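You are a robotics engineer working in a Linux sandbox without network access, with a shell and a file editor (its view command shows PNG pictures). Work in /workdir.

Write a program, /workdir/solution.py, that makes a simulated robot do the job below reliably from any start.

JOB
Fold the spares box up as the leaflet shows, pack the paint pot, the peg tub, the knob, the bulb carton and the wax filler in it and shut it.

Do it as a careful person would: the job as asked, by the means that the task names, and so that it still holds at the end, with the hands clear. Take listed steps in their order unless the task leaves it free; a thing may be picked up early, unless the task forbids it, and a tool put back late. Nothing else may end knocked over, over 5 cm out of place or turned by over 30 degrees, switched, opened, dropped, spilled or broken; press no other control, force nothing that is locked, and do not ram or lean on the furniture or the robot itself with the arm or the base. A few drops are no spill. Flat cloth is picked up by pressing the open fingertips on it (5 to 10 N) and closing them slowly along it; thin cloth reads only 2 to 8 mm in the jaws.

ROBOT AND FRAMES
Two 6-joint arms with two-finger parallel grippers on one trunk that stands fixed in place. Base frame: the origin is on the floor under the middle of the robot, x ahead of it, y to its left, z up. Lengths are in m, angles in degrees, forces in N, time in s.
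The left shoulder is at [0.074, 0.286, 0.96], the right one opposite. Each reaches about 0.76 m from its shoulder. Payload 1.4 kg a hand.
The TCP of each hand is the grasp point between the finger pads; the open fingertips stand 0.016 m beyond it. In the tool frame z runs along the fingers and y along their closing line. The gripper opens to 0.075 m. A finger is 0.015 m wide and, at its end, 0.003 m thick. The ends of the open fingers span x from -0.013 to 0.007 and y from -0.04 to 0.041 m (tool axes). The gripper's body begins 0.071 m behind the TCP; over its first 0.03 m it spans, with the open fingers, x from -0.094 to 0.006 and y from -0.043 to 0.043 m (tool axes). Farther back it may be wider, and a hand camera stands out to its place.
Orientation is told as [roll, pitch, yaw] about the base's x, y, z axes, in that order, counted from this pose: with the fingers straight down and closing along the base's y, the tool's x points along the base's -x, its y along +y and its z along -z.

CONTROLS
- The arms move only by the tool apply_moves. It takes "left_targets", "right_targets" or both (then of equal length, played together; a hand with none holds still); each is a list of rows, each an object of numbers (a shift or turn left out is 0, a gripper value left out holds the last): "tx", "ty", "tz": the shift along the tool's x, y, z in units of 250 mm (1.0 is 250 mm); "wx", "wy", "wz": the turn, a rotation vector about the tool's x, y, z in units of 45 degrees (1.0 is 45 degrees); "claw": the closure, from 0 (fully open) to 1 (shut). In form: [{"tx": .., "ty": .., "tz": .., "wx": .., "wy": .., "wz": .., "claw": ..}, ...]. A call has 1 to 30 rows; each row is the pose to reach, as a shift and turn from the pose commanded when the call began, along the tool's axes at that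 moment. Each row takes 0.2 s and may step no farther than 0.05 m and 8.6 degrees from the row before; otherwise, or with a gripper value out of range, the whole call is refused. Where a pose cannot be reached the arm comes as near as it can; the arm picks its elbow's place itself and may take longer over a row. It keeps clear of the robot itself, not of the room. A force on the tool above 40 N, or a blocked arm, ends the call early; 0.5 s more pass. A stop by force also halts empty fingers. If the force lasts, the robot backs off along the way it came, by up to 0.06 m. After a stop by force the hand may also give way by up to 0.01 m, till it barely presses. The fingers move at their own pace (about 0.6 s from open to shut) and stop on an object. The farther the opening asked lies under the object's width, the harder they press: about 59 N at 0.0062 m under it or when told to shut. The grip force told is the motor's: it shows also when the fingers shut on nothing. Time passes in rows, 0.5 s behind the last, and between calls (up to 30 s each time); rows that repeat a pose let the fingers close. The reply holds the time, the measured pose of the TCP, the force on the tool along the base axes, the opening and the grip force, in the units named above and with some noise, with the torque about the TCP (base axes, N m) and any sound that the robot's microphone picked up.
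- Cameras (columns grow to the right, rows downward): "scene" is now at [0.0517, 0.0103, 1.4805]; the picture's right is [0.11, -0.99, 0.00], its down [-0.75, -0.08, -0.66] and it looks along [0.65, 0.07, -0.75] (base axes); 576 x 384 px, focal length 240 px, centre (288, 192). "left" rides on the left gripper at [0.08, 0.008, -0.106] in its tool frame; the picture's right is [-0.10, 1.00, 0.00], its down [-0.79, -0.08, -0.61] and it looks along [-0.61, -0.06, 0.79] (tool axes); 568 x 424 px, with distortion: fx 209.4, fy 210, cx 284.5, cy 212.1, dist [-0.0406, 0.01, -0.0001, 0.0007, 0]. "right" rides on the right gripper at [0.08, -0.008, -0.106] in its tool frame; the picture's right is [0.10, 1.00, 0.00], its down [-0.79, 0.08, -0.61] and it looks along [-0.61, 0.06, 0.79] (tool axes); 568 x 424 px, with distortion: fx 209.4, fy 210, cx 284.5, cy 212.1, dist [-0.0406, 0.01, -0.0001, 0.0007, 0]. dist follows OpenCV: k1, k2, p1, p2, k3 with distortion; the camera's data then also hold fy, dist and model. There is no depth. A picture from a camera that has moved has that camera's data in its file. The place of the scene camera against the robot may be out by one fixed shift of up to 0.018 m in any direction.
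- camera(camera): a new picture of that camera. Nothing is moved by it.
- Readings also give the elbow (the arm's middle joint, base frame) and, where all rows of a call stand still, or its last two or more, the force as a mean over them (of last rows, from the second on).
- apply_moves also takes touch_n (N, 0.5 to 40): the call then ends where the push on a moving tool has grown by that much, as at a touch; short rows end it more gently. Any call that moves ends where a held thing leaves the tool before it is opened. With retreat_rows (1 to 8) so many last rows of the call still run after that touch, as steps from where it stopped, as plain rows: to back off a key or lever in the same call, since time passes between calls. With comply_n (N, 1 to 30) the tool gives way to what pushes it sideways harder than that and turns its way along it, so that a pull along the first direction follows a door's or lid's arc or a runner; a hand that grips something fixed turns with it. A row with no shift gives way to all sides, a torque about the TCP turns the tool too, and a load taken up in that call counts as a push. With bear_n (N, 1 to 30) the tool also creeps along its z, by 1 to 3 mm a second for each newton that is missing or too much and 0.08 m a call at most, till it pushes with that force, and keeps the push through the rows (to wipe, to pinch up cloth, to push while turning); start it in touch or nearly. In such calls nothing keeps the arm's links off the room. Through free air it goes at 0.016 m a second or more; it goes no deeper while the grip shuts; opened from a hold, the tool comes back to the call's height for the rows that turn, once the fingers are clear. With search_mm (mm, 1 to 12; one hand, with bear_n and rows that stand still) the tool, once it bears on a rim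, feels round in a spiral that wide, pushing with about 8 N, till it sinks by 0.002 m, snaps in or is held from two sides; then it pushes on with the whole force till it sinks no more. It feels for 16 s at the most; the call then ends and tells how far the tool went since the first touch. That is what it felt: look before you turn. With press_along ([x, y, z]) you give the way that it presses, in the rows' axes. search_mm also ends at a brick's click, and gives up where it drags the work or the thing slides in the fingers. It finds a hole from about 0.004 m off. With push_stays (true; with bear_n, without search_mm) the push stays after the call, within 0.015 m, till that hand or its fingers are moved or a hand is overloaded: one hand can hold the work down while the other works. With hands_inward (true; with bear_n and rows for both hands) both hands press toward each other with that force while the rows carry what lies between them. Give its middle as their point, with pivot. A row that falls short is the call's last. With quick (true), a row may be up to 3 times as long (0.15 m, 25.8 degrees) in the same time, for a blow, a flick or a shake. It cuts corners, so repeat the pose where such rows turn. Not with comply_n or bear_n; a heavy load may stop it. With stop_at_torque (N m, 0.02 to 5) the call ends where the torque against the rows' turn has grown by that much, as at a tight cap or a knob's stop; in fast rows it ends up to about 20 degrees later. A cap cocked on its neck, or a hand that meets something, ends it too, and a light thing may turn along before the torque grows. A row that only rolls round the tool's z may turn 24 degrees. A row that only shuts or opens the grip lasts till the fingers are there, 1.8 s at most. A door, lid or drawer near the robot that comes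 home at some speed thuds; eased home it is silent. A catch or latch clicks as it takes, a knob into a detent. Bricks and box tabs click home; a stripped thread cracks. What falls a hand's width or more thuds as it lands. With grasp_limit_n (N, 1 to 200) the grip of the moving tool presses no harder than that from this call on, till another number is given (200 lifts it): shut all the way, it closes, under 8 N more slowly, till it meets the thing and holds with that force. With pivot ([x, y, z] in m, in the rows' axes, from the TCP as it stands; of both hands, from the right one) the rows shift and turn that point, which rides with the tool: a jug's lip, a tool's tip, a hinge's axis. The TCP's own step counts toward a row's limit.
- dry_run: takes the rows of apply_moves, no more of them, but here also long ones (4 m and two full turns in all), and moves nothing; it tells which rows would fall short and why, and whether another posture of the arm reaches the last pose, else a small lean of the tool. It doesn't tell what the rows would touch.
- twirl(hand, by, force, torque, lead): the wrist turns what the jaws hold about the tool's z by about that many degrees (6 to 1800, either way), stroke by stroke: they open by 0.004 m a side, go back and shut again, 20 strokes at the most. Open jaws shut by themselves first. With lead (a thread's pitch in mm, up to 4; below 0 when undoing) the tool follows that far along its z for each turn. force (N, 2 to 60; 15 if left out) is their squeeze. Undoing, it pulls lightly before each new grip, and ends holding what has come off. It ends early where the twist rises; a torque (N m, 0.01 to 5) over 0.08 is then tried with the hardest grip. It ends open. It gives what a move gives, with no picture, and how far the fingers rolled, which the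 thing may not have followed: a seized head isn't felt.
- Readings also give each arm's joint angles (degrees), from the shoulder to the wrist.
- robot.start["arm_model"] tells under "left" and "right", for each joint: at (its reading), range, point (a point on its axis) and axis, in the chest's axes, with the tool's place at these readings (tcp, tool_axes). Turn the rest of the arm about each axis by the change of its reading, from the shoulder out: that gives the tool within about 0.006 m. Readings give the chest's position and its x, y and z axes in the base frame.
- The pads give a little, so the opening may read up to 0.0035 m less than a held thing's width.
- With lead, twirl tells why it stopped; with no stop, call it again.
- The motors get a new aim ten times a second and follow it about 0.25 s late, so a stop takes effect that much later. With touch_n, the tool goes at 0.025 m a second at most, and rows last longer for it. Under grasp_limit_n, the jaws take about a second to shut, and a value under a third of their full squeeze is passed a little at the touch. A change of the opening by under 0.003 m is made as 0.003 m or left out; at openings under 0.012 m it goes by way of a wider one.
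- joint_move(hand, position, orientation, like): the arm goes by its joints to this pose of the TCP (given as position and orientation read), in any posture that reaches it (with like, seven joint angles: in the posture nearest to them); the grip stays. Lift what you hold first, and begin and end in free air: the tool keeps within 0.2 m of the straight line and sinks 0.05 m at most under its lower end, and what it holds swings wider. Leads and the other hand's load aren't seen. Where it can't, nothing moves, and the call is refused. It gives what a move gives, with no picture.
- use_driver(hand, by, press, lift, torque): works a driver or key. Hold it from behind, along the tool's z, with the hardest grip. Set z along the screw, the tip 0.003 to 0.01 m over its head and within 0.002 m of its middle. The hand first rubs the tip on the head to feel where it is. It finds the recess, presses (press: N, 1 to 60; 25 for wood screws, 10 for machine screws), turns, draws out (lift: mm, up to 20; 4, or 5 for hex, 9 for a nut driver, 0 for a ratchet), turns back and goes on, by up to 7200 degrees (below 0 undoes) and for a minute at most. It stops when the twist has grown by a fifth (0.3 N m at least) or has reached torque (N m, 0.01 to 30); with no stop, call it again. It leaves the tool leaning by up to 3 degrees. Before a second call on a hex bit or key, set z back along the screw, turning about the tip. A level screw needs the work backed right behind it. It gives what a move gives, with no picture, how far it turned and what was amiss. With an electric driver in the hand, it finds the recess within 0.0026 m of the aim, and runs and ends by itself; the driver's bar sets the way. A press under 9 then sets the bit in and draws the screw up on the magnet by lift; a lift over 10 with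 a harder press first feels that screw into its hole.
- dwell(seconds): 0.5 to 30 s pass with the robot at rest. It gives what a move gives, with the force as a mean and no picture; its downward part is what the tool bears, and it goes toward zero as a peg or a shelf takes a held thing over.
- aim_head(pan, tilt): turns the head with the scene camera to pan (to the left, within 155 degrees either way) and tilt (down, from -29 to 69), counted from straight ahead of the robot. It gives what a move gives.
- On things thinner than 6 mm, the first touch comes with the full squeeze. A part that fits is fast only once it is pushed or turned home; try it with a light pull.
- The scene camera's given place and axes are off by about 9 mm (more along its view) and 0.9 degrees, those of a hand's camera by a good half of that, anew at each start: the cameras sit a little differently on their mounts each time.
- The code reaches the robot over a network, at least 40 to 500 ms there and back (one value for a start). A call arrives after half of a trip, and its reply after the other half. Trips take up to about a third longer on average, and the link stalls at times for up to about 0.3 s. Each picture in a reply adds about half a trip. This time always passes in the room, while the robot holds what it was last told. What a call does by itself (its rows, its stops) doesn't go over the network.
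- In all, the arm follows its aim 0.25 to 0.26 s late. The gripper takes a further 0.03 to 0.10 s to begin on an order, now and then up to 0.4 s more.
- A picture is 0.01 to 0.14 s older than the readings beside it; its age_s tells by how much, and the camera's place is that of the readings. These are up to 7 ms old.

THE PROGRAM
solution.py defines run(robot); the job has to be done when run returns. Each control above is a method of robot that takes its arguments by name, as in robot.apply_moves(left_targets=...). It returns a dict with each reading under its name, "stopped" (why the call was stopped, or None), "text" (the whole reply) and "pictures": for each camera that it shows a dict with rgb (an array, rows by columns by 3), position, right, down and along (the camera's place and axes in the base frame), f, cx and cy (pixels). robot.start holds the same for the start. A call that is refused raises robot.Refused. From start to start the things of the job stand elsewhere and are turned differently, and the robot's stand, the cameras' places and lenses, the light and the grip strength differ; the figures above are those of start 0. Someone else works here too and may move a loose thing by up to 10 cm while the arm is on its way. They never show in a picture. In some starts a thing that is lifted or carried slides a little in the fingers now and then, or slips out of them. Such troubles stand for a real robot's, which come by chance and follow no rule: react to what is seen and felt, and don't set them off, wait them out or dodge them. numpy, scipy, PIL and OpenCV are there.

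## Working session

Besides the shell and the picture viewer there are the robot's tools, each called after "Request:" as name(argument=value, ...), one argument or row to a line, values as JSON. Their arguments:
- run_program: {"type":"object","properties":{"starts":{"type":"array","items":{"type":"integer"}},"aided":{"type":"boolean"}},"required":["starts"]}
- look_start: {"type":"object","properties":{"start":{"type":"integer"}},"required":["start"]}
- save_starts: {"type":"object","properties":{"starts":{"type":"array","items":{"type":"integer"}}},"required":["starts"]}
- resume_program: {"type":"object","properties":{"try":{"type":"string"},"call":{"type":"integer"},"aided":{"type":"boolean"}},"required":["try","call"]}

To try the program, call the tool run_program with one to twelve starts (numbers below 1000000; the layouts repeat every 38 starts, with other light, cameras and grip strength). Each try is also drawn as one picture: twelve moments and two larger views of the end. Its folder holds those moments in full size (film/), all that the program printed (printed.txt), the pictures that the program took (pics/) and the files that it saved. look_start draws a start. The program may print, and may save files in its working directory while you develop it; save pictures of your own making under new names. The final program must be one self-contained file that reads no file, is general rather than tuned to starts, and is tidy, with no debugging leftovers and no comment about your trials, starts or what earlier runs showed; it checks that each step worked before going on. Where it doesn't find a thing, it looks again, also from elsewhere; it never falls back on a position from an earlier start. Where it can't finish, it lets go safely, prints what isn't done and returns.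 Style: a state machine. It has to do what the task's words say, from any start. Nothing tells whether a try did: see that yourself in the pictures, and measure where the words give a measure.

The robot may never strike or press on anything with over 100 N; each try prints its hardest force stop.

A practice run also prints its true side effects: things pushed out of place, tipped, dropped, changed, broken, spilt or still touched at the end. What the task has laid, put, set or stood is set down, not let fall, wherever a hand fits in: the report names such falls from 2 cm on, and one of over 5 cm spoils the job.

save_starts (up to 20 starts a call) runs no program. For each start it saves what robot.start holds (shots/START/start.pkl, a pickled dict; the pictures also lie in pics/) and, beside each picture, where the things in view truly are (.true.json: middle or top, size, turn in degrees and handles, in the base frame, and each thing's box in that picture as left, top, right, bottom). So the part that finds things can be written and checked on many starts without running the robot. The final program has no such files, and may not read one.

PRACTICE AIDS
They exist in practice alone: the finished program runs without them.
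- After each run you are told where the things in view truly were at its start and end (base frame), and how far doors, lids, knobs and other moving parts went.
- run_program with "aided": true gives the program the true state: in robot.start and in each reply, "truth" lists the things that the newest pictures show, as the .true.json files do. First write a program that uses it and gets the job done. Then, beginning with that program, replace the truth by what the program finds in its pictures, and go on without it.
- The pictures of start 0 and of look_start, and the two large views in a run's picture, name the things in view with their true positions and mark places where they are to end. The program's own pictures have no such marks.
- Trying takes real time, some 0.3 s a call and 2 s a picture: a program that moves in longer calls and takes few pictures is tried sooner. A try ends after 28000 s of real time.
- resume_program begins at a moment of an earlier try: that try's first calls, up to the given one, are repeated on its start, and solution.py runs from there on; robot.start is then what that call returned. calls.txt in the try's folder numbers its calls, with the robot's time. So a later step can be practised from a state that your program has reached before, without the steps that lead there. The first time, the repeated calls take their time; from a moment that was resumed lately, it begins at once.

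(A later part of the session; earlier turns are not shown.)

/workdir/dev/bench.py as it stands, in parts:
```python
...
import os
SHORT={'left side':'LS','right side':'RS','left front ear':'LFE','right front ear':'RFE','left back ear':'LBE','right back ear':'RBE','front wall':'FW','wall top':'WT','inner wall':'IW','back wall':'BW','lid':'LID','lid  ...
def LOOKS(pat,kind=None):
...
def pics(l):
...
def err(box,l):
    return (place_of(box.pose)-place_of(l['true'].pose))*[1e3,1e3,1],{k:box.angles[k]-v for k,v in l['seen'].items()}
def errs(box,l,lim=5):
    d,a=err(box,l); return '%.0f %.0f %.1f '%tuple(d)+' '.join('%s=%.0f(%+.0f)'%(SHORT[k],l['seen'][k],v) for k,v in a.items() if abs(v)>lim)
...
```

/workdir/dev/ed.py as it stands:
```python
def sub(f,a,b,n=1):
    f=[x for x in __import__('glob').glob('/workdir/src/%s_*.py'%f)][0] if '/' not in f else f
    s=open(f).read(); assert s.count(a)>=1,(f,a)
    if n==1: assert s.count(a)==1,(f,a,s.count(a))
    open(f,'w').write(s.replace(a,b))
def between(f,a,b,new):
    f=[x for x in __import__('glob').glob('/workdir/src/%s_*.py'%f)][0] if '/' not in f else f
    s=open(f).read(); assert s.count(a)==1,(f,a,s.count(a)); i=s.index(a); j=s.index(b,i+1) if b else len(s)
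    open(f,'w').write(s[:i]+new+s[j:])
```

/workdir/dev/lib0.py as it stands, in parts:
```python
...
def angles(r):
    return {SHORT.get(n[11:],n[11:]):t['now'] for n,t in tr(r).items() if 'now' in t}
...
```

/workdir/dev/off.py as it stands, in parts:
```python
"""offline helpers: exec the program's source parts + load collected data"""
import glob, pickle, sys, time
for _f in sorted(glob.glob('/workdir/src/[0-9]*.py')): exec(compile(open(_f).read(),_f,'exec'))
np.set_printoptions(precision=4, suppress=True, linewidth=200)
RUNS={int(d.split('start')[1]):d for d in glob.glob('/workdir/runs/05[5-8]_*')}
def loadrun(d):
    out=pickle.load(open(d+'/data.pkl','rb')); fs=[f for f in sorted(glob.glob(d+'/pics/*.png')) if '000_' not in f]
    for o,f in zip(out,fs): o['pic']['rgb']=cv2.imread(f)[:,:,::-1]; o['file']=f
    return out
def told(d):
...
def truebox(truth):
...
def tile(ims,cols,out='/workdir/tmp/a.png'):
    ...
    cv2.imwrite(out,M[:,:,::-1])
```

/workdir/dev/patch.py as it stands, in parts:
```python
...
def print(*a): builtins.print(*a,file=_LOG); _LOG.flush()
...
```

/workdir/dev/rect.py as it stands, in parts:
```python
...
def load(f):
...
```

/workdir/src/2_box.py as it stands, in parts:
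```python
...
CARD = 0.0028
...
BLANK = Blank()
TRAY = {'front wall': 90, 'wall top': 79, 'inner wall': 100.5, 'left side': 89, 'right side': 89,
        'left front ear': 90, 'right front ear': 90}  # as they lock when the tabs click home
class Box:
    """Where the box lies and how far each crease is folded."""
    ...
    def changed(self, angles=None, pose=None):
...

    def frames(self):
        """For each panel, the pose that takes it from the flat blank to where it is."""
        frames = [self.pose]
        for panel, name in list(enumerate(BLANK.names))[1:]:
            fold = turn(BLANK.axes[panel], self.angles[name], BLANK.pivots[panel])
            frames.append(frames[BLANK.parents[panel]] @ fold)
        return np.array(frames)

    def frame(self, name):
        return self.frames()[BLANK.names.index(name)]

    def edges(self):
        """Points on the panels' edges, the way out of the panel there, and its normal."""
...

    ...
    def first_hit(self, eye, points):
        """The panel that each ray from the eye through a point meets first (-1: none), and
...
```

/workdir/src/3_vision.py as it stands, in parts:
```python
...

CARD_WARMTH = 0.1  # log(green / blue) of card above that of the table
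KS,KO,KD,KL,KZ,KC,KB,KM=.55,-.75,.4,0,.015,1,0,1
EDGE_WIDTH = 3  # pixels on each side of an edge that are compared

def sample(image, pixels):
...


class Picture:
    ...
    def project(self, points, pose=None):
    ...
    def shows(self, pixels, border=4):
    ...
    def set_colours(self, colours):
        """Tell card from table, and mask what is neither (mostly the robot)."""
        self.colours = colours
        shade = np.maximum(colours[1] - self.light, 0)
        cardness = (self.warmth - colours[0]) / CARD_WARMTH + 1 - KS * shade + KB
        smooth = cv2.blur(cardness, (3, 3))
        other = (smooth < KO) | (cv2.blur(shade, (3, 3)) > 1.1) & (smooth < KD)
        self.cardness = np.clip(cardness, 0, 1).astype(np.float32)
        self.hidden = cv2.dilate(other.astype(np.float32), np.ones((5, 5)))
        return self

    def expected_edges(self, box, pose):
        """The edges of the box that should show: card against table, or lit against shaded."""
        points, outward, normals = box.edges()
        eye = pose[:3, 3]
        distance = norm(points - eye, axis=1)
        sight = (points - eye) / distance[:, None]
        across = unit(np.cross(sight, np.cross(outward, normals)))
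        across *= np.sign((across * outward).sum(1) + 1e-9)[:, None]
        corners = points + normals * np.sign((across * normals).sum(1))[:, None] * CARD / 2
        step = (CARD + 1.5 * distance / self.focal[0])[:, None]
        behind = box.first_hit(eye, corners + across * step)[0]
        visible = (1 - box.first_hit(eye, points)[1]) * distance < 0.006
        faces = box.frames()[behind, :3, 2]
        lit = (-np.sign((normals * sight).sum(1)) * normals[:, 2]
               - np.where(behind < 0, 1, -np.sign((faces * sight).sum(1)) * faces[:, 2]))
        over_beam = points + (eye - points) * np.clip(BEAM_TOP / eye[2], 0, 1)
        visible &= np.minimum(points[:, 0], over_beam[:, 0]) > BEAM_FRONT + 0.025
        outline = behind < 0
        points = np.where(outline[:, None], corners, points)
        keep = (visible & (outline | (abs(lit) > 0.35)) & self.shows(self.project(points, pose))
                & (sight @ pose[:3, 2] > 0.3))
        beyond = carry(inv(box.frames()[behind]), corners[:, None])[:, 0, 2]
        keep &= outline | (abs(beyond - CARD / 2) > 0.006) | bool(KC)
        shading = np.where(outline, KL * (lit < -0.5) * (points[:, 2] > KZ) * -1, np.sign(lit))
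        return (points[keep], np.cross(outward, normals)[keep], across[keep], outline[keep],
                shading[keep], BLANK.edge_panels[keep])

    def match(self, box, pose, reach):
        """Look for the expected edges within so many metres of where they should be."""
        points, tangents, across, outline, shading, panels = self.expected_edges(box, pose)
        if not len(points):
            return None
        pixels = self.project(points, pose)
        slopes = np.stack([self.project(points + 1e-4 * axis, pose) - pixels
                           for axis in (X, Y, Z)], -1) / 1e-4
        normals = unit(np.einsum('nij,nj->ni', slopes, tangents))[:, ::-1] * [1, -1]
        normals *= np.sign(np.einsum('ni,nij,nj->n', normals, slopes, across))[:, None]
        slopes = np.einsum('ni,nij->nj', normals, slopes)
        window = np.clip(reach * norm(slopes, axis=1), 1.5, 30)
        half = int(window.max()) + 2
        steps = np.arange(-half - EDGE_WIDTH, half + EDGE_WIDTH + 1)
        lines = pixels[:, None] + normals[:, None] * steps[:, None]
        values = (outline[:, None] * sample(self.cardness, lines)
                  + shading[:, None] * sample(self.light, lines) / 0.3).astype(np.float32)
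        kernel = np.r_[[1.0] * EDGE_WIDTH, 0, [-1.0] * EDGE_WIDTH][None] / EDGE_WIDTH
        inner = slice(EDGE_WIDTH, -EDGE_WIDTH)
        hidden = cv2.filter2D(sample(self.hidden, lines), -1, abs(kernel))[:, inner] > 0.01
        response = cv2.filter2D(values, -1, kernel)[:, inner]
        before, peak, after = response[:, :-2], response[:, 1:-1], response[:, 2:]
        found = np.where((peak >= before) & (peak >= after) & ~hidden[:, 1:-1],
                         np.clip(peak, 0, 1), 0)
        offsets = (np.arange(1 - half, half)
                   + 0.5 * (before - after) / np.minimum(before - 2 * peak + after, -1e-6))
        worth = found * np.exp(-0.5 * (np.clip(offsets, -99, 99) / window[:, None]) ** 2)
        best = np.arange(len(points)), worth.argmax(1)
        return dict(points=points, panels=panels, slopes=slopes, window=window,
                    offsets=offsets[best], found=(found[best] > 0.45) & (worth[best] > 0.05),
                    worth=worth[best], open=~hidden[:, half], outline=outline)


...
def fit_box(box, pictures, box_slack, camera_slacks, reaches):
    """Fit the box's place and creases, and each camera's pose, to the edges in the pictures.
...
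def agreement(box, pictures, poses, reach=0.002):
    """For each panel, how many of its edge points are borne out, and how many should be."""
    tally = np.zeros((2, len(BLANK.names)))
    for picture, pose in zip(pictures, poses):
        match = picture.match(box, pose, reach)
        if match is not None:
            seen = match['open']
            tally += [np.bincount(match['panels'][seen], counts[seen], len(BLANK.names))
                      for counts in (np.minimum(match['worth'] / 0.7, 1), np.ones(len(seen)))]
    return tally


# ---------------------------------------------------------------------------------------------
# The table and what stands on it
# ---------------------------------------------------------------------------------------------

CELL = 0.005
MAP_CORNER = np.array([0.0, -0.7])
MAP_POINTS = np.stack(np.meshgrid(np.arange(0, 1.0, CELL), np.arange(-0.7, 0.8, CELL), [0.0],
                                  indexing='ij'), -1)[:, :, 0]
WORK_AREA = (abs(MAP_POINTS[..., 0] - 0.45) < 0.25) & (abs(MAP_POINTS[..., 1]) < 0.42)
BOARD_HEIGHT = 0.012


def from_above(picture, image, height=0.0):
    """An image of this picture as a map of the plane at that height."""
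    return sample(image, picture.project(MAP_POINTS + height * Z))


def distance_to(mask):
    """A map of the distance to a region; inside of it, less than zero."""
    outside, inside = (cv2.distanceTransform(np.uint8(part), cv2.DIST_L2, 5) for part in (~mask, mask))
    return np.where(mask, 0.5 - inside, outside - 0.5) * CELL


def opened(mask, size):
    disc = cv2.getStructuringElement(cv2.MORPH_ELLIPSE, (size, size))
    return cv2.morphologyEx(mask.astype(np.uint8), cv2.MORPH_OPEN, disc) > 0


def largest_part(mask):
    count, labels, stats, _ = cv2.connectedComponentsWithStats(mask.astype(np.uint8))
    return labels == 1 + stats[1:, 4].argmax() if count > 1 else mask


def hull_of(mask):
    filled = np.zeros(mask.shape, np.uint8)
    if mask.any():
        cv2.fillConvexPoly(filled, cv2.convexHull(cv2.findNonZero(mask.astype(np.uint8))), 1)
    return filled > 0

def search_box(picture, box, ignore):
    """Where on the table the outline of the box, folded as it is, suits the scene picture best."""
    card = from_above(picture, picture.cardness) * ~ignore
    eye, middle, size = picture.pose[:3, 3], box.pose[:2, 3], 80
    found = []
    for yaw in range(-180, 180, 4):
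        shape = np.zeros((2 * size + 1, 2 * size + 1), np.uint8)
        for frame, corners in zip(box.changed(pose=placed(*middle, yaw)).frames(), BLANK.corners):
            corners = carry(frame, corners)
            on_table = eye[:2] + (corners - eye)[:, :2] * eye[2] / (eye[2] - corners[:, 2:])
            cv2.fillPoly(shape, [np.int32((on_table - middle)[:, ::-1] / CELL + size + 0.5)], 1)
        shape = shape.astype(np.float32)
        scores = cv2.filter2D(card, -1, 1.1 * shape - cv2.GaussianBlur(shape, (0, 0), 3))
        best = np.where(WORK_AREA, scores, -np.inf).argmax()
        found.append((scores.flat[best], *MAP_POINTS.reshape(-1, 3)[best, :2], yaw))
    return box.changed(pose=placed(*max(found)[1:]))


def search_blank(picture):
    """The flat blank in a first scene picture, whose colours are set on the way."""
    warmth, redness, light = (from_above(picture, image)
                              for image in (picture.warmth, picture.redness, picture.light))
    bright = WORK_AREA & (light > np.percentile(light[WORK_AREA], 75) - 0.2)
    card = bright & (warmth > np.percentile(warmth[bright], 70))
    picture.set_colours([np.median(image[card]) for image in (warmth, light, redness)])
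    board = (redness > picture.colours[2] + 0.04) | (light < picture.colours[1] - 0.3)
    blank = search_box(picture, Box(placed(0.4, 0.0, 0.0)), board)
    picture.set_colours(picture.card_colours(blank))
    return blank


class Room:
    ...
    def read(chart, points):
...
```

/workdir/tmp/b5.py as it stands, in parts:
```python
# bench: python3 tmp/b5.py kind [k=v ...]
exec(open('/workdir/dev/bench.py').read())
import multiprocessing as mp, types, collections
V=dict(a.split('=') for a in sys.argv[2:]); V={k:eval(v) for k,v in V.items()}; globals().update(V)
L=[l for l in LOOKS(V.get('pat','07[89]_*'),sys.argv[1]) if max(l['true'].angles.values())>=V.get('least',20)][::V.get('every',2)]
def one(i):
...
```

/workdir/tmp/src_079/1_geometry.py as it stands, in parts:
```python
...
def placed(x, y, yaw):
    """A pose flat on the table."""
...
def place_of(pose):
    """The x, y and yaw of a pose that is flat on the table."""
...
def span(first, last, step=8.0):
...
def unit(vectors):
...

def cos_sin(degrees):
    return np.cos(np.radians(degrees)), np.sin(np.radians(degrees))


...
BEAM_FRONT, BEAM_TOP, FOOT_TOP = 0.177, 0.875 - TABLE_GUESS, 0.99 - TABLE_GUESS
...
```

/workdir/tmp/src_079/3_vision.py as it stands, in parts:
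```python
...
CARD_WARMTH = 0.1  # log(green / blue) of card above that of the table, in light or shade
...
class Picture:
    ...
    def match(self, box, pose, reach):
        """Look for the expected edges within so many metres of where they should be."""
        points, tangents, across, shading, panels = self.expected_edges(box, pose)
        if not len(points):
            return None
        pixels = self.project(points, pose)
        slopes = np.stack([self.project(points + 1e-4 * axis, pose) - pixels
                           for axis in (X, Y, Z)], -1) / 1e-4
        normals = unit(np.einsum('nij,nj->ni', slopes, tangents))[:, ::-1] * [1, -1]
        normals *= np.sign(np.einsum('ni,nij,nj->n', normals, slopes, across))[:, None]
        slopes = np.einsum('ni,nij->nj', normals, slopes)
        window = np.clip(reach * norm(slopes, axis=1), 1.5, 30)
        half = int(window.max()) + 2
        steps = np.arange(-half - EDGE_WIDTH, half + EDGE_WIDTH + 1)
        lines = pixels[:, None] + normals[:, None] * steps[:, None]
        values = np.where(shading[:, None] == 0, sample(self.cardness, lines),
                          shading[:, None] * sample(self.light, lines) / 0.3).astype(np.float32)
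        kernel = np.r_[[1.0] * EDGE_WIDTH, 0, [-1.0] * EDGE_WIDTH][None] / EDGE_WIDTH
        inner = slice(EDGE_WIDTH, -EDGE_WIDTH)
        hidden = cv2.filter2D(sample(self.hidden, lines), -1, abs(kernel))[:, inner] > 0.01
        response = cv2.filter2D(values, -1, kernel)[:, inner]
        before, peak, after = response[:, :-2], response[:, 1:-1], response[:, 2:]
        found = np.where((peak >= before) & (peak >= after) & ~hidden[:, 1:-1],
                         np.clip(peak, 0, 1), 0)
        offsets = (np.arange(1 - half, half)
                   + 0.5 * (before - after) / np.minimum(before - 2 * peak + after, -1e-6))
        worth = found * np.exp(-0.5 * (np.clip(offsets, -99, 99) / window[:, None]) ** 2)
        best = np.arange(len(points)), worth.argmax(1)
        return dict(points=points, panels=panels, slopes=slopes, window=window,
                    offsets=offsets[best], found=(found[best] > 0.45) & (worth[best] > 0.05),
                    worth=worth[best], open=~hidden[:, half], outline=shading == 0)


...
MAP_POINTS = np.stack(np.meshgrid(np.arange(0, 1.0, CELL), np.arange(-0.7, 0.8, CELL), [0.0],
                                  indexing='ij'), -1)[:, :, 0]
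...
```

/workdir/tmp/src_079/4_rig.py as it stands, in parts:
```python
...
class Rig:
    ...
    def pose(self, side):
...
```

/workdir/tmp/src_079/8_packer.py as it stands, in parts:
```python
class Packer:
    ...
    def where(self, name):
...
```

```bash
cd /workdir && python3 - <<'E'
exec(open('dev/ed.py').read())
sub('3',"        self.cardness = np.clip(cardness, 0, 1).astype(np.float32)\n","        self.cardness = np.clip(cardness / (1 + KN * shade), 0, 1).astype(np.float32)\n")
sub('3',"KS,KO,KD,KL,KZ,KC,KB,KM=.55,-.75,.4,0,.015,1,0,1","KS,KO,KD,KL,KZ,KC,KB,KN=.55,-.75,.4,0,.015,0,0,0")
E
export OMP_NUM_THREADS=1; for v in "KN=1" "KN=1 KS=.8 KO=-1 KD=0" "KS=1.1 KO=-1.1 KD=-.2" "KN=.6 KS=.8 KO=-1 KD=0 KC=1" "KN=.6 KS=.7 KO=-1 KD=0 KL=.2"; do echo "--- $v"; python3 tmp/b5.py inspect show=0 $v; done
```

```text
--- KN=1
tray  n=43 bias -0.9 0.8 -0.2 sd 1.5 1.6 0.3 max 4 5 0.8 agree 0.84 min 0.78
back  n=28 bias -2.4 0.9 -0.4 sd 1.6 1.4 0.4 max 6 3 1.0 agree 0.80 min 0.74
lid   n=5 bias -1.9 -1.6 -0.5 sd 0.4 1.5 0.2 max 2 3 0.8 agree 0.78 min 0.61
early n=50 bias 0.0 0.7 -0.1 sd 1.2 1.4 0.3 max 2 4 0.8 agree 0.88 min 0.80
WT -0.2/0.8/2  IW +0.7/0.8/2  FW +0.5/0.3/2  FE -1.2/1.8/7  TK +0.8/1.6/6  S -0.0/0.7/3  BE +1.1/1.3/5  W +0.7/1.8/5  LID +1.1/3.7/7  BW -0.8/0.3/1
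--- KN=1 KS=.8 KO=-1 KD=0
tray  n=43 bias -0.3 1.0 -0.2 sd 1.5 1.7 0.3 max 4 6 0.8 agree 0.83 min 0.76
back  n=28 bias -1.4 1.1 -0.4 sd 1.5 1.4 0.4 max 4 4 0.9 agree 0.78 min 0.72
lid   n=5 bias -0.6 -2.7 -0.5 sd 0.4 1.0 0.2 max 1 4 0.8 agree 0.76 min 0.58
early n=50 bias 0.6 1.1 -0.2 sd 1.3 1.5 0.3 max 3 5 0.8 agree 0.87 min 0.78
WT -0.2/0.8/2  IW +0.7/0.8/2  FW +0.5/0.4/4  FE -1.5/2.4/16  TK +1.1/3.0/15  S +0.0/0.8/4  BE +1.3/1.4/8  W +1.0/1.9/7  LID +1.1/3.3/6  BW -0.8/0.3/1
--- KS=1.1 KO=-1.1 KD=-.2
tray  n=43 bias -0.6 1.0 -0.2 sd 1.4 1.7 0.3 max 4 5 0.8 agree 0.85 min 0.80
back  n=28 bias -1.6 1.4 -0.4 sd 1.6 1.7 0.4 max 5 5 1.0 agree 0.81 min 0.77
lid   n=5 bias -1.3 -1.8 -0.5 sd 0.5 1.6 0.2 max 2 4 0.8 agree 0.80 min 0.64
early n=50 bias 0.4 1.0 -0.2 sd 1.3 1.6 0.3 max 3 5 0.8 agree 0.90 min 0.84
WT -0.2/0.8/2  IW +0.7/0.8/2  FW +0.4/0.3/2  FE -1.3/1.9/7  TK +0.9/2.5/11  S -0.0/0.8/4  BE +1.1/1.4/7  W +0.7/1.9/5  LID +0.2/2.8/4  BW -0.9/0.4/1
--- KN=.6 KS=.8 KO=-1 KD=0 KC=1
tray  n=43 bias -1.6 1.2 -0.2 sd 1.8 1.9 0.3 max 5 6 0.7 agree 0.85 min 0.77
back  n=28 bias -1.1 2.0 -0.3 sd 1.9 2.3 0.4 max 4 7 0.9 agree 0.78 min 0.72
lid   n=5 bias -2.0 -1.5 -0.5 sd 1.3 2.7 0.2 max 4 4 0.7 agree 0.74 min 0.63
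early n=50 bias 0.3 1.1 -0.1 sd 1.2 1.6 0.3 max 3 5 0.8 agree 0.86 min 0.79
WT -0.2/0.8/2  IW +0.7/0.8/2  FW +0.4/0.3/2  FE -1.3/1.8/7  TK -1.6/3.7/9  S -0.1/0.7/3  BE +0.8/1.6/7  W +0.6/1.8/7  LID +0.3/2.7/4  BW -1.6/1.2/4
--- KN=.6 KS=.7 KO=-1 KD=0 KL=.2
tray  n=43 bias -1.1 0.7 -0.2 sd 1.5 1.5 0.3 max 4 5 0.8 agree 0.86 min 0.80
back  n=28 bias -2.9 0.8 -0.4 sd 1.5 1.4 0.3 max 7 3 0.9 agree 0.82 min 0.78
lid   n=5 bias -2.2 -2.3 -0.5 sd 0.3 1.2 0.2 max 3 4 0.7 agree 0.80 min 0.64
early n=50 bias -0.3 0.7 -0.2 sd 1.3 1.5 0.3 max 3 4 0.8 agree 0.89 min 0.80
WT -0.2/0.8/2  IW +0.7/0.8/2  FW +0.5/0.3/2  FE -1.1/1.7/7  TK +1.0/2.2/11  S -0.2/0.8/4  BE +1.2/1.4/10  W +0.3/2.0/9  LID +0.8/2.8/4  BW -0.8/0.3/1
```

```bash
cd /workdir && export OMP_NUM_THREADS=1; for v in "KS=1 KO=-1 KD=-9" "KS=1 KO=-.85 KD=-9" "KS=1 KO=-1 KD=0"; do echo "--- $v"; python3 tmp/b5.py inspect show=0 $v;  python3 tmp/b5.py look show=5 least=0 $v; done
```

```text
--- KS=1 KO=-1 KD=-9
tray  n=43 bias -1.4 0.6 -0.2 sd 1.6 1.6 0.3 max 5 3 0.7 agree 0.86 min 0.81
back  n=28 bias -2.6 0.8 -0.3 sd 1.2 1.2 0.3 max 4 3 0.8 agree 0.83 min 0.80
lid   n=5 bias -1.6 -1.9 -0.5 sd 0.5 0.7 0.2 max 2 3 0.8 agree 0.80 min 0.65
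early n=50 bias -0.1 1.0 -0.2 sd 1.3 1.6 0.3 max 3 4 0.8 agree 0.89 min 0.79
WT -0.2/0.8/2  IW +0.7/0.8/2  FW +0.4/0.5/3  FE -1.1/1.7/6  TK +0.7/2.1/9  S -0.0/0.7/4  BE +0.9/1.5/7  W +0.1/2.5/8  LID +0.1/2.5/4  BW -1.2/0.4/2
tray  n=59 bias -0.5 0.6 -0.1 sd 1.4 1.5 0.3 max 4 5 0.8 agree 0.85 min 0.76
back  n=34 bias -0.8 0.4 -0.1 sd 2.2 1.7 0.4 max 9 4 0.8 agree 0.80 min 0.68
early n=129 bias 1.4 0.4 -0.2 sd 1.7 1.7 0.3 max 6 5 1.2 agree 0.89 min 0.76
lid   n=7 bias -2.1 0.6 -0.2 sd 2.9 1.3 0.3 max 8 3 0.7 agree 0.72 min 0.53
WT -0.3/0.8/2  IW +0.6/0.8/2  FW +0.3/1.1/7  FE -0.5/1.2/5  S +0.3/1.0/6  BE +0.1/2.6/10  W +1.1/3.0/11  BW +0.5/1.6/4  TK +0.2/2.3/7  LID -0.6/2.2/4
  078_s14#616 -9 -1 -0.1 LBE=85(-10) 0.78
  079_s7#654 -7 4 0.3 RW=87(+7) 0.53
  079_s3#742 -7 1 -0.6 RBE=85(-6) RW=87(+11) 0.68
  079_s1#69 6 -1 -0.5 LS=10(-6) 0.92
  079_s5#89 5 1 -0.5  0.91
--- KS=1 KO=-.85 KD=-9
tray  n=43 bias -1.3 0.7 -0.2 sd 1.6 1.6 0.3 max 4 3 0.7 agree 0.86 min 0.81
back  n=28 bias -2.4 0.9 -0.3 sd 1.1 1.2 0.3 max 4 3 0.8 agree 0.83 min 0.78
lid   n=5 bias -1.7 -2.0 -0.5 sd 0.5 0.7 0.2 max 2 3 0.8 agree 0.80 min 0.62
early n=50 bias -0.0 0.8 -0.2 sd 1.3 1.5 0.3 max 3 4 0.8 agree 0.90 min 0.81
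WT -0.2/0.8/2  IW +0.7/0.8/2  FW +0.4/0.5/3  FE -1.1/1.7/6  TK +0.8/2.8/14  S -0.0/0.7/3  BE +0.9/1.4/7  W +0.4/2.2/9  LID +1.1/4.1/8  BW -1.1/0.4/2
tray  n=59 bias -0.6 0.6 -0.1 sd 1.6 1.6 0.3 max 7 5 0.8 agree 0.85 min 0.71
back  n=34 bias -0.7 0.4 -0.1 sd 2.3 1.7 0.4 max 9 4 0.8 agree 0.79 min 0.65
early n=129 bias 1.4 0.3 -0.1 sd 1.7 1.7 0.3 max 6 5 1.1 agree 0.89 min 0.79
lid   n=7 bias -1.9 0.8 -0.3 sd 3.2 1.3 0.3 max 9 3 0.7 agree 0.72 min 0.56
WT -0.3/0.8/2  IW +0.6/0.8/2  FW +0.5/0.8/5  FE -0.5/1.2/6  S +0.3/1.0/6  BE +0.1/2.8/12  W +1.1/2.9/11  BW +0.6/1.7/4  TK +0.6/2.3/8  LID -0.9/1.8/3
  079_s7#654 -8 4 -0.0 RW=87(+7) 0.56
  078_s14#616 -9 -1 -0.0 LBE=85(-10) 0.81
  079_s5#356 -7 -2 -0.2 LBE=81(-12) 0.82
  079_s3#742 -7 1 -0.5 RBE=85(-6) RW=87(+11) 0.65
  079_s1#69 6 -0 -0.5 LS=10(-6) 0.92
--- KS=1 KO=-1 KD=0
tray  n=43 bias -0.9 0.8 -0.2 sd 1.5 1.6 0.3 max 4 4 0.8 agree 0.86 min 0.80
back  n=28 bias -2.1 1.1 -0.4 sd 1.6 1.4 0.4 max 5 3 1.0 agree 0.81 min 0.77
lid   n=5 bias -1.7 -1.6 -0.5 sd 0.6 1.8 0.2 max 3 3 0.8 agree 0.81 min 0.65
early n=50 bias 0.1 0.7 -0.1 sd 1.3 1.6 0.3 max 3 4 0.8 agree 0.90 min 0.85
WT -0.2/0.8/2  IW +0.7/0.8/2  FW +0.4/0.3/1  FE -1.2/1.7/6  TK +0.7/2.0/8  S -0.1/0.7/3  BE +1.1/1.4/6  W +0.7/2.0/7  LID +0.1/2.9/4  BW -0.8/0.4/1
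tray  n=59 bias -0.7 0.5 -0.1 sd 2.0 1.5 0.3 max 9 4 0.8 agree 0.85 min 0.73
back  n=34 bias -0.6 0.5 -0.1 sd 2.3 1.6 0.4 max 9 4 0.8 agree 0.78 min 0.60
early n=129 bias 1.5 -0.1 -0.1 sd 1.6 1.9 0.3 max 5 4 1.0 agree 0.90 min 0.79
lid   n=7 bias -3.1 0.8 -0.2 sd 4.0 1.0 0.4 max 9 3 0.8 agree 0.73 min 0.51
WT -0.3/0.8/2  IW +0.6/0.8/2  FW +0.4/0.5/3  FE -0.6/1.3/7  S +0.2/0.9/6  BE +0.1/2.8/12  W +1.1/2.9/11  BW +0.6/1.7/4  TK +0.2/2.3/7  LID -0.6/2.2/5
  079_s7#752 -8 4 -0.1 RW=87(+6) TK=69(+5) 0.80
  079_s7#404 -8 -5 -0.4 LBE=81(-11) 0.78
  078_s14#616 -9 -1 -0.0 LBE=85(-9) 0.76
  079_s7#654 -8 4 -0.1 RW=87(+5) 0.51
  079_s5#356 -7 -2 -0.2 LBE=81(-12) 0.85
```

```bash
cd /workdir && python3 - <<'E'
exec(open('dev/ed.py').read())
sub('3',"""CARD_WARMTH = 0.1  # log(green / blue) of card above that of the table
KS,KO,KD,KL,KZ,KC,KB,KN=.55,-.75,.4,0,.015,0,0,0
""","""CARD_WARMTH = 0.1  # log(green / blue) of card above that of the table
""")
between('3','        """Tell card from table, and mask','        return self\n','''        """Tell card from table, and mask what is neither. All things look warmer in the shade."""
        self.colours = colours
        shade = np.maximum(colours[1] - self.light, 0)
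        cardness = (self.warmth - colours[0]) / CARD_WARMTH + 1 - shade
        self.cardness = np.clip(cardness, 0, 1).astype(np.float32)
        self.hidden = cv2.dilate(np.float32(cv2.blur(cardness, (3, 3)) < -0.95), np.ones((5, 5)))
''')
between('3','    def expected_edges(self','    def match(self','''    def expected_edges(self, box, pose):
        """The edges of the box that should show: card against table, or lit against shaded.
        Inner corners are left out, as shadows lie along them."""
        points, outward, normals = box.edges()
        eye = pose[:3, 3]
        distance = norm(points - eye, axis=1)
        sight = (points - eye) / distance[:, None]
        tangents = np.cross(outward, normals)
        across = unit(np.cross(sight, tangents))
        across *= np.sign(dot(across, outward) + 1e-9)[:, None]
        corners = points + normals * np.sign(dot(across, normals))[:, None] * CARD / 2
        step = (CARD + 1.5 * distance / self.focal[0])[:, None]
        behind = box.first_hit(eye, corners + across * step)[0]
        faces, outline = box.frames()[behind], behind < 0
        lit = (np.sign(dot(faces[:, :3, 2], sight)) * faces[:, 2, 2]
               - np.sign(dot(normals, sight)) * normals[:, 2])
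        apart = abs(dot(corners - faces[:, :3, 3], faces[:, :3, 2]) - CARD / 2)
        over_beam = points + (eye - points) * np.clip(BEAM_TOP / eye[2], 0, 1)
        visible = (((1 - box.first_hit(eye, points)[1]) * distance < 0.006)
                   & (np.minimum(points[:, 0], over_beam[:, 0]) > BEAM_FRONT + 0.025)
                   & self.shows(self.project(points, pose)) & (sight @ pose[:3, 2] > 0.3))
        keep = visible & (outline | (abs(lit) > 0.35) & (apart > 0.006))
        return (np.where(outline[:, None], corners, points)[keep], tangents[keep], across[keep],
                np.where(outline, 0, np.sign(lit))[keep], BLANK.edge_panels[keep])

''')
sub('3',"points, tangents, across, outline, shading, panels = self","points, tangents, across, shading, panels = self")
sub('3',"""        values = (outline[:, None] * sample(self.cardness, lines)
                  + shading[:, None] * sample(self.light, lines) / 0.3).astype(np.float32)
""","""        values = np.where(shading[:, None] == 0, sample(self.cardness, lines),
                          shading[:, None] * sample(self.light, lines) / 0.3).astype(np.float32)
""")
sub('3',"outline=outline)","outline=shading == 0)")
sub('1',"""def cos_sin(""","""def dot(vectors, others):
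    return (vectors * others).sum(-1)


def cos_sin(""")
sub('3',"""    return tally


""",'''    return tally


OWN_CAMERA, OTHER_CAMERA = (0.0007, 0.002), (0.003, 0.006)  # slack of a camera's shift and turn
CHAINS = [('back wall', 'lid'), ('front wall', 'wall top', 'inner wall')] + [
    (name,) for name in BLANK.names if name.startswith(('left', 'right', 'lid '))]


class Sighting:
    """The box as it suits some pictures best, starting from a guess that is not far off."""

    def __init__(self, guess, pictures, camera_slacks=(OTHER_CAMERA,) * 3, doubt=1.0):
        self.pictures = pictures
        creases = [1e-3 if guess.is_locked(name) else 8 if guess.angles[name] > 3 else 2
                   for name in BLANK.names[1:]]
        reaches = [reach for reach in (0.03, 0.02, 0.012, 0.007) if reach < 0.035 * doubt]
        slack = np.r_[np.array([0.02, 0.02, 6]) * doubt, np.array(creases) * np.sqrt(doubt)]
        self.box, self.poses, _ = fit_box(guess, pictures, slack, camera_slacks, reaches + [0.004, 0.003])
        self.found, self.expected = agreement(self.box, pictures, self.poses)
        self.share = self.found.sum() / max(self.expected.sum(), 1)
        self.merit = self.found.sum() - 0.45 * self.expected.sum()

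    def belies(self, chain):
        """Whether one of these panels is not seen where it should be."""
        panels = [BLANK.names.index(name) for name in chain]
        return (self.found < 0.62 * self.expected - 2)[panels].any()

    def rescanned(self, chain):
        """The best sighting over all the angles that a chain of creases may have."""
        def merit(box):
            found, expected = agreement(box, self.pictures, self.poses, 0.006 * len(chain)).sum(1)
            return found - 0.45 * expected

        grid = itertools.product(*(span(0, 110 if len(chain) == 1 else 92, 3 + 5 * len(chain)) for _ in chain))
        guesses = sorted((self.box.changed(dict(zip(chain, angles))) for angles in grid), key=merit)
        best = max((Sighting(guess, self.pictures) for guess in guesses[-1 - len(chain):]),
                   key=lambda sighting: sighting.merit)
        return best if best.merit > self.merit + 5 else self

    def checked(self):
        """This sighting, or a better one, with other angles for the panels that it belies."""
        sighting = self
        for chain in CHAINS:
            if sighting.belies(chain) and not sighting.box.is_locked(chain[0]):
                sighting = sighting.rescanned(chain)
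        return sighting


''')
sub('2',"""    def frames(self):""","""    def is_locked(self, name):
        return name in TRAY and abs(self.angles['inner wall'] - TRAY['inner wall']) < 0.1

    def frames(self):""")
E
cat > tmp/b6.py <<'E'
# corrupted starts: python3 tmp/b6.py mode
exec(open('/workdir/dev/bench.py').read())
import multiprocessing as mp, collections
V=dict(a.split('=') for a in sys.argv[2:]); V={k:eval(v) for k,v in V.items()}; globals().update(V); mode=sys.argv[1]
L=[l for l in LOOKS(V.get('pat','07[89]_*'),'inspect') if max(l['true'].angles.values())>=V.get('least',0)][V.get('first',0)::V.get('every',3)]
def one(i):
    l=L[i]; P=pics(l); rng=np.random.default_rng(i); t=l['true']; t0=time.process_time(); what=''
    tray=t.angles['inner wall']>95
    b=Box(placed(*place_of(t.pose)+rng.normal(size=3)*[.006,.006,2]),{k:v+rng.normal()*3*(v>3) for k,v in t.angles.items()})
    if tray: b=b.changed(TRAY)
    if mode=='angle':
        C=[c for c in CHAINS if not b.is_locked(c[0])]; c=C[0] if t.angles['back wall']>20 and i%2 else C[rng.integers(len(C))]
        W={('back wall','lid'):[(0,0),(42,2),(48,15),(89,64),(90,90)],('front wall','wall top','inner wall'):[(0,0,0),(40,0,0),(90,70,30)]}.get(c,[(0,),(80,),(50,)])
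        W=[w for w in W if abs(np.array(w)-[t.angles[k] for k in c]).max()>20]; w=W[rng.integers(len(W))]; b=b.changed(dict(zip(c,w))); what='%s:%s'%(SHORT[c[0]],w)
    if mode=='pose':
        a=rng.uniform(0,7); r=rng.uniform(.03,.11); d=[r*np.cos(a),r*np.sin(a),rng.uniform(-30,30)]; b=b.changed(pose=placed(*place_of(t.pose)+d)); what=str(np.round(d,2))
    s=find_box(b,P,None) if 'find_box' in globals() else Sighting(b,P).checked()
    return s.box.pose,s.box.angles,s.share,time.process_time()-t0,what
with mp.Pool(2) as pool: R=pool.map(one,range(len(L)),1)
bad=[]
for l,(p,a,ag,t,what) in zip(L,R):
    b=Box(p,a); d,e=err(b,l); bad.append((max(abs(d[:2]).max()/6,abs(d[2])/2,max(map(abs,e.values()))/10),l['name'],what,errs(b,l,8),ag))
print(len(L),'bad',sum(b[0]>1 for b in bad),'time mean %.1f max %.1f'%(np.mean([r[3] for r in R]),max(r[3] for r in R)),'least good share %.2f'%min(b[4] for b in bad if b[0]<=1))
for b in sorted(bad)[::-1][:V.get('show',12)]:
    if b[0]>1: print(' ',*b[1:4],'%.2f'%b[4])
E
export OMP_NUM_THREADS=1; time python3 tmp/b6.py none;  time python3 tmp/b6.py angle
```

```text
97 bad 1 time mean 0.4 max 8.7 least good share 0.77
  079_s5#789  -2 -1 -0.4 LW=88(-12) RW=88(-9) 0.84
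97 bad 7 time mean 1.6 max 8.5 least good share 0.77
  079_s36#302 LS:(0,) 2 2 0.3 LS=76(-80) 0.77
  079_s7#724 RBE:(50,) -3 -1 -0.8 RBE=85(-33) 0.79
  079_s1#402 RW:(50,) 1 3 -0.3 RW=1(+15) 0.83
  079_s3#751 BW:(0, 0) -3 1 0.3 BW=38(-11) LID=-0(+13) 0.86
  078_s14#876 LW:(0,) -2 -2 -0.2 LW=88(+13) 0.95
  079_s5#789 RW:(0,) -2 -1 -0.4 LW=88(-12) RW=88(-8) 0.83
  079_s3#479 RW:(80,) -1 1 0.2 LW=52(-10) 0.85
real	0m23.863s
user	0m41.495s
sys	0m0.835s

real	1m20.133s
user	2m35.631s
sys	0m0.621s
```

```bash
cd /workdir && python3 - <<'E'
exec(open('dev/ed.py').read())
sub('3','''    def checked(self):
        """This sighting, or a better one, with other angles for the panels that it belies."""
        sighting = self
        for chain in CHAINS:
            if sighting.belies(chain) and not sighting.box.is_locked(chain[0]):
                sighting = sighting.rescanned(chain)
        return sighting

''','')
sub('3',"def search_box(picture, box, ignore):","def search_box(picture, box, ignore, yaws):")
sub('3',"    for yaw in range(-180, 180, 4):","    for yaw in yaws:")
sub('3',"Box(placed(0.4, 0.0, 0.0)), board)","Box(placed(0.4, 0.0, 0.0)), board, range(-180, 180, 4))")
sub('3',"""def search_blank(picture):""",'''def find_box(guess, pictures, doubtful=()):
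    """The box in a scene picture and others, even if it was moved or a fold is not as expected."""
    sighting = Sighting(guess, pictures)
    if sighting.share < 0.75:
        scene, yaw = pictures[0], place_of(guess.pose)[2]
        far = norm(MAP_POINTS - guess.pose[:3, 3], axis=-1) > 0.45
        moved = search_box(scene, guess, far, span(yaw - 60, yaw + 60, 4))
        sighting = max(sighting, Sighting(moved, pictures), key=lambda sighting: sighting.merit)
    for chain in CHAINS:
        if not guess.is_locked(chain[0]) and (set(chain) & set(doubtful) or sighting.belies(chain)):
            sighting = sighting.rescanned(chain)
    return sighting


def search_blank(picture):''')
sub('tmp/b6.py',"find_box(b,P,None)","find_box(b,P,c if mode=='angle' else ())")
E
export OMP_NUM_THREADS=1; time python3 tmp/b6.py pose every=2;  time python3 tmp/b6.py angle first=1
```

```text
146 bad 5 time mean 0.5 max 6.7 least good share 0.79
  079_s7#650 [  0.06  -0.08 -26.98] 168 -48 -2.0 RBE=86(+9) LID=44(-16) RW=87(+14) TK=69(-35) 0.37
  079_s23#763 [ 0.02 -0.04 -9.01] -4 1 0.1 LW=88(-13) TK=88(-32) 0.91
  079_s1#283 [ 0.05  0.03 -2.23] 1 2 -0.2 LFE=81(-21) 0.90
  079_s5#789 [ 0.02  0.08 -7.7 ] -2 -0 -0.4 LW=88(-11) RW=88(-9) 0.84
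  079_s1#141 [  0.06   0.08 -16.43] 1 6 -0.7  0.93
97 bad 2 time mean 1.9 max 9.1 least good share 0.79
  079_s3#360 FW:(0, 0, 0) -7 4 -0.3 FW=39(-44) IW=0(+80) 0.80
  079_s23#763 BW:(0, 0) -4 1 0.1 LW=88(-13) TK=88(-31) 0.91
real	0m40.175s
user	1m16.144s
sys	0m1.029s

real	1m37.589s
user	3m7.434s
sys	0m0.665s
```

```bash
cd /workdir && for s in 3 36; do grep -B3 -A9 'did not click' runs/079_start$s/log.txt | cut -c1-200; done; python3 tmp/a1.py 079_start3:316-356 | cut -c1-90 | head -50; grep -A3 -B3 'missed' runs/079_start3/log.txt | cut -c1-200; grep -B2 -A4 'force' runs/079_start15/log.txt runs/079_start3/log.txt | cut -c1-220
```

```text
  #352 apply_moves  stops so far: 1, the hardest at 40 N
  #353 apply_moves  stops so far: 1, the hardest at 40 N
  #354 apply_moves  stops so far: 1, the hardest at 40 N
Setback: the tabs did not click home.
== recover #354 t=612
  #355 apply_moves  stops so far: 1, the hardest at 40 N
  #356 apply_moves  stops so far: 1, the hardest at 40 N
  #357 apply_moves  stops so far: 1, the hardest at 40 N
 inspect #360 (0.557 0.167 -0.5) err -72 4 1.7  FW=39(+29) WT=0(+71) IW=0(+32) RFE=81(-9) RS=78 
  not seen knob 1 None #360
  choose room 28 (0.438 0.127 8) -1 10 0
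  #361 apply_moves  stops so far: 1, the hardest at 40 N
  #364 apply_moves  stops so far: 1, the hardest at 40 N
 look #305 (0.320 0.221 -34.2) err -0 -4 0.1   
 inspect #314 (0.419 0.129 31.8) err 1 0 0.1   
== inner wall #314 t=607 (0.420 0.129 31.9) -1 10 0
Setback: the tabs did not click home.
== recover #441 t=765
 inspect #447 (0.510 0.204 40.2) err -63 -54 -2.1  LS=79(-10) BW=-0(+5) FW=38(+44) WT=3(+51) IW=0(+27) 
  choose room 28 (0.419 0.108 40) -1 10 0
 inspect #459 (0.423 0.111 39.9) err -0 -1 0.4   
== inner wall #459 t=792 (0.423 0.110 40.3) -1 10 0
  #490 apply_moves  heard: click, click
 inspect #497 (0.420 0.106 40.3) err -1 -1 0.2  LS=89 FW=90 WT=80 LFE=90(-7) IW=99(-4) 
== left lid wing #497 t=853 (0.420 0.105 40.5) 38 ('front', 0) 0
 inspect #524 (0.431 0.107 39.2) err -2 -0 -0.0  LW=53(-5) WT=80(-7) RFE=90(-8) 
079_start3
  316 L cmd [0.361 0.186 0.048] lag [-26   0  12] F [-4 -1  5]
  317 R cmd [0.454 0.057 0.02 ] lag [5 3 0] F [0 0 0]
  318 R cmd [0.44  0.054 0.074] lag [ 2  1 -4] F [0 0 0]
  319 R cmd [ 0.35  -0.247  0.268] lag [ 1  4 -3] F [0 0 0]
  320 L cmd [0.355 0.185 0.028] lag [-2 -2  4] F [ 1 -1  0]
  321 L cmd [0.353 0.185 0.023] lag [-1 -2  3] F [0 0 1]
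  322 L cmd [0.353 0.185 0.008] lag [-1 -1  4] F [0 0 0]
  323 L cmd [ 0.352  0.185 -0.005] lag [-2  0  5] F [-2  1  5]
  324 L cmd [ 0.352  0.185 -0.01 ] lag [ 1  1 10] F [-1  0  7]
  325 L cmd [0.351 0.185 0.015] lag [-1  2 -4] F [ 0  0 -1]
  326 L cmd [0.351 0.185 0.015] lag [-1  2 -4] F [1 0 0]
  327 L cmd [0.351 0.185 0.015] lag [ 0  1 -2] F [0 0 0]
  328 L cmd [0.35  0.184 0.013] lag [1 2 0] F [0 0 0]
  329 L cmd [0.35  0.184 0.013] lag [ 0  1 -1] F [0 0 0]
  330 L cmd [0.35  0.184 0.013] lag [ 0  1 -2] F [ 0  0 -1]
  331 L cmd [0.35  0.184 0.013] lag [ 0  1 -2] F [0 0 0]
  332 L cmd [ 0.332  0.189 -0.008] lag [7 0 8] F [-1  1  6]
  333 L cmd [0.35  0.184 0.013] lag [-4  1 -3] F [ 0  0 -1]
  334 L cmd [0.35  0.184 0.013] lag [-4  1 -3] F [0 1 0]
  335 L cmd [0.35  0.184 0.013] lag [-4  1 -3] F [0 0 0]
  336 L cmd [0.35  0.184 0.013] lag [-3  0 -3] F [0 1 0]
  337 L cmd [0.35  0.184 0.013] lag [-3  1 -3] F [ 0  0 -1]
  338 L cmd [0.35  0.184 0.013] lag [-3  1 -3] F [0 0 0]
  339 L cmd [ 0.336  0.188 -0.004] lag [3 0 4] F [0 0 5]
  340 L cmd [0.35  0.184 0.013] lag [-3  0 -2] F [ 1  0 -1]
  341 L cmd [0.35  0.184 0.013] lag [-2  1 -2] F [0 0 0]
  342 L cmd [0.35  0.184 0.013] lag [-2  1 -2] F [0 0 0]
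  343 L cmd [0.35  0.184 0.013] lag [-2  1 -2] F [0 0 0]
  344 L cmd [0.35  0.184 0.013] lag [-2  1 -2] F [0 0 0]
  345 L cmd [0.35  0.184 0.013] lag [-2  1 -2] F [0 0 0]
  346 L cmd [ 0.326  0.191 -0.014] lag [11 -3 15] F [-2  0  9]
  347 L cmd [0.35  0.184 0.013] lag [-3  1 -4] F [ 0  0 -1]
  348 L cmd [0.35  0.184 0.013] lag [-3  1 -4] F [0 0 0]
  349 L cmd [0.35  0.184 0.013] lag [-3  1 -4] F [0 0 0]
  350 L cmd [0.35  0.184 0.013] lag [-2  1 -3] F [0 0 0]
  351 L cmd [0.35  0.184 0.013] lag [-2  1 -3] F [ 0 -1  0]
  352 L cmd [0.35  0.184 0.013] lag [-2  1 -3] F [0 0 0]
  353 L cmd [ 0.326  0.191 -0.014] lag [12 -3 15] F [ 0  0 14]
  354 L cmd [0.35  0.184 0.013] lag [-2 -1 -3] F [ 1  0 -1]
  355 L cmd [0.348 0.184 0.01 ] lag [0 0 0] F [0 0 0]
  356 L cmd [0.348 0.189 0.09 ] lag [-1 -1 -1] F [ 0  0 -2]
  #628 apply_moves  stops so far: 1, the hardest at 40 N
  #629 apply_moves  stops so far: 1, the hardest at 40 N
  #630 apply_moves  stops so far: 1, the hardest at 40 N
Setback: the jaws missed the peg tub.
== recover #630 t=1034
  #631 apply_moves  stops so far: 1, the hardest at 40 N
  #632 apply_moves  stops so far: 1, the hardest at 40 N
runs/079_start15/log.txt- look #242 (0.385 0.080 8.5) err 1 1 0.1  LS=78(-6) 
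runs/079_start15/log.txt- look #256 (0.384 0.082 9.1) err 4 -4 0.4  RS=8 
runs/079_start15/log.txt:  #263 apply_moves stopped in row 8 (right hand): the force on the tool passed its limit at 40 N (the readings are from after the stop); the commanded pose is now the measured one stops so far: 1
runs/079_start15/log.txt:Setback: a move was stopped: stopped in row 8 (right hand): the force on the tool passed its limit at 40 N (the readings are from after the stop); the commanded pose is now the measured one.
runs/079_start15/log.txt-== recover #263 t=521
runs/079_start15/log.txt-  #264 apply_moves  stops so far: 1, the hardest at 40 N
runs/079_start15/log.txt-  #265 apply_moves  stops so far: 1, the hardest at 40 N
runs/079_start15/log.txt-  #266 apply_moves  stops so far: 1, the hardest at 40 N
--
runs/079_start3/log.txt- inspect #109 (0.402 0.206 23.9) err -1 0 0.1   
runs/079_start3/log.txt-== right side #109 t=215 (0.400 0.206 24.0) 38 -0.04 15 0
runs/079_start3/log.txt:  #140 apply_moves stopped in row 1 (left hand): the force on the tool passed its limit at 40 N (the readings are from after the stop); the commanded pose is now the measured one stops so far: 1, 
runs/079_start3/log.txt-  #141 apply_moves  stops so far: 1, the hardest at 40 N
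runs/079_start3/log.txt-  #142 apply_moves  stops so far: 1, the hardest at 40 N
runs/079_start3/log.txt-  #143 apply_moves  stops so far: 1, the hardest at 40 N
runs/079_start3/log.txt-  #144 apply_moves  stops so far: 1, the hardest at 40 N
```

```bash
cd /workdir && cat > tmp/a3.py <<'E'
import sys,pickle,glob,re
exec(open('dev/off.py').read())
task,a,b=sys.argv[1],int(sys.argv[2]),int(sys.argv[3])
for d in sorted(glob.glob('runs/'+(sys.argv[4] if len(sys.argv)>4 else '079_*'))):
    M=pickle.load(open(d+'/moves.pkl','rb'))
    for m in re.finditer(r'== %s #(\d+) t=\d+ \((\S+) (\S+) (\S+)\)(.*)'%task,open(d+'/log.txt').read()):
        n0=int(m[1]); P=inv(placed(*map(float,m.groups()[1:4])))
        print(d[5:],n0,m[5],' | '.join('%d%s %s %s %s'%(n-n0,'LR'[s<0],*(' '.join('%d'%x for x in np.round(v)) for v in ((P@rd)[:3,3]*1e3,P[:3,:3]@(rd-cmd)[:3,3]*1e3)),'F%d'%norm(F)) for n,s,cmd,rd,F,T in M if a<=n-n0<=b))
E
python3 tmp/a3.py 'inner wall' 6 10
```

```text
079_start1 295  -1 10 0 6L 5 90 24 2 0 1 F3 | 7R -181 -33 91 0 1 3 F0 | 8R -66 -33 94 -10 2 5 F3 | 9R -61 -33 73 -4 1 18 F6 | 10L 6 89 24 2 -1 1 F0
079_start15 457  -1 10 0 6L -18 107 22 -1 1 1 F4 | 7R -189 -29 105 -2 3 3 F1 | 8R -82 -31 89 -9 -1 3 F3 | 9R -85 -30 69 -10 -1 18 F7 | 10L -16 106 22 2 0 1 F0
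079_start20 401  -1 10 -15 6L 4 110 21 1 0 1 F2 | 7R -162 -36 106 -1 0 1 F1 | 8R -58 -33 94 -11 0 4 F5 | 9R -55 -32 76 -7 0 20 F6 | 10L 6 109 22 2 -1 1 F0
079_start23 289  -1 10 0 6L 0 97 25 1 -1 3 F3 | 7R -185 -33 96 -1 -1 2 F1 | 8R -74 -32 87 -11 0 2 F4 | 9R -70 -32 61 -6 0 10 F7 | 10L 2 96 23 3 -1 2 F1
079_start3 307  1 10 15 6R -7 -108 22 1 2 2 F6 | 7L -185 39 99 -3 -1 1 F1 | 8L -79 39 85 -11 4 3 F2 | 9L -95 41 60 -25 6 12 F7 | 10R -2 -109 21 5 2 0 F1
079_start3 372  -1 10 0 6L -5 99 22 2 -1 1 F4 | 7R -184 -44 105 -3 -2 4 F2 | 8R -77 -43 92 -10 -1 8 F5 | 9R -74 -43 74 -6 -1 23 F5 | 10L -4 99 22 2 -2 1 F0
079_start36 314  -1 10 0 6L 1 107 22 0 -2 2 F1 | 7R -186 -28 90 -3 4 3 F2 | 8R -68 -28 91 -11 1 5 F7 | 9R -82 -31 77 -23 -2 25 F9 | 10L 4 108 22 3 -1 1 F0
079_start36 459  -1 10 0 6L 1 107 22 -1 -1 1 F2 | 7R -177 -27 104 -5 4 4 F0 | 8R -67 -28 90 -10 1 4 F7 | 9R -66 -28 71 -9 0 19 F5 | 10L 1 107 22 0 -1 1 F0
079_start5 315  -1 10 0 6L -7 116 21 -1 0 1 F2 | 7R -189 -21 105 -4 -1 2 F1 | 8R -76 -19 92 -9 1 4 F5 | 9R -78 -20 75 -10 0 21 F6 | 10L -6 115 22 0 -1 1 F1
079_start7 245  -1 10 0 6L -3 108 24 1 0 3 F5 | 7R -177 -18 105 1 1 1 F1 | 8R -72 -20 89 -11 -1 2 F3 | 9R -71 -21 65 -8 -2 11 F5 | 10L -3 107 23 2 -1 2 F1
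```

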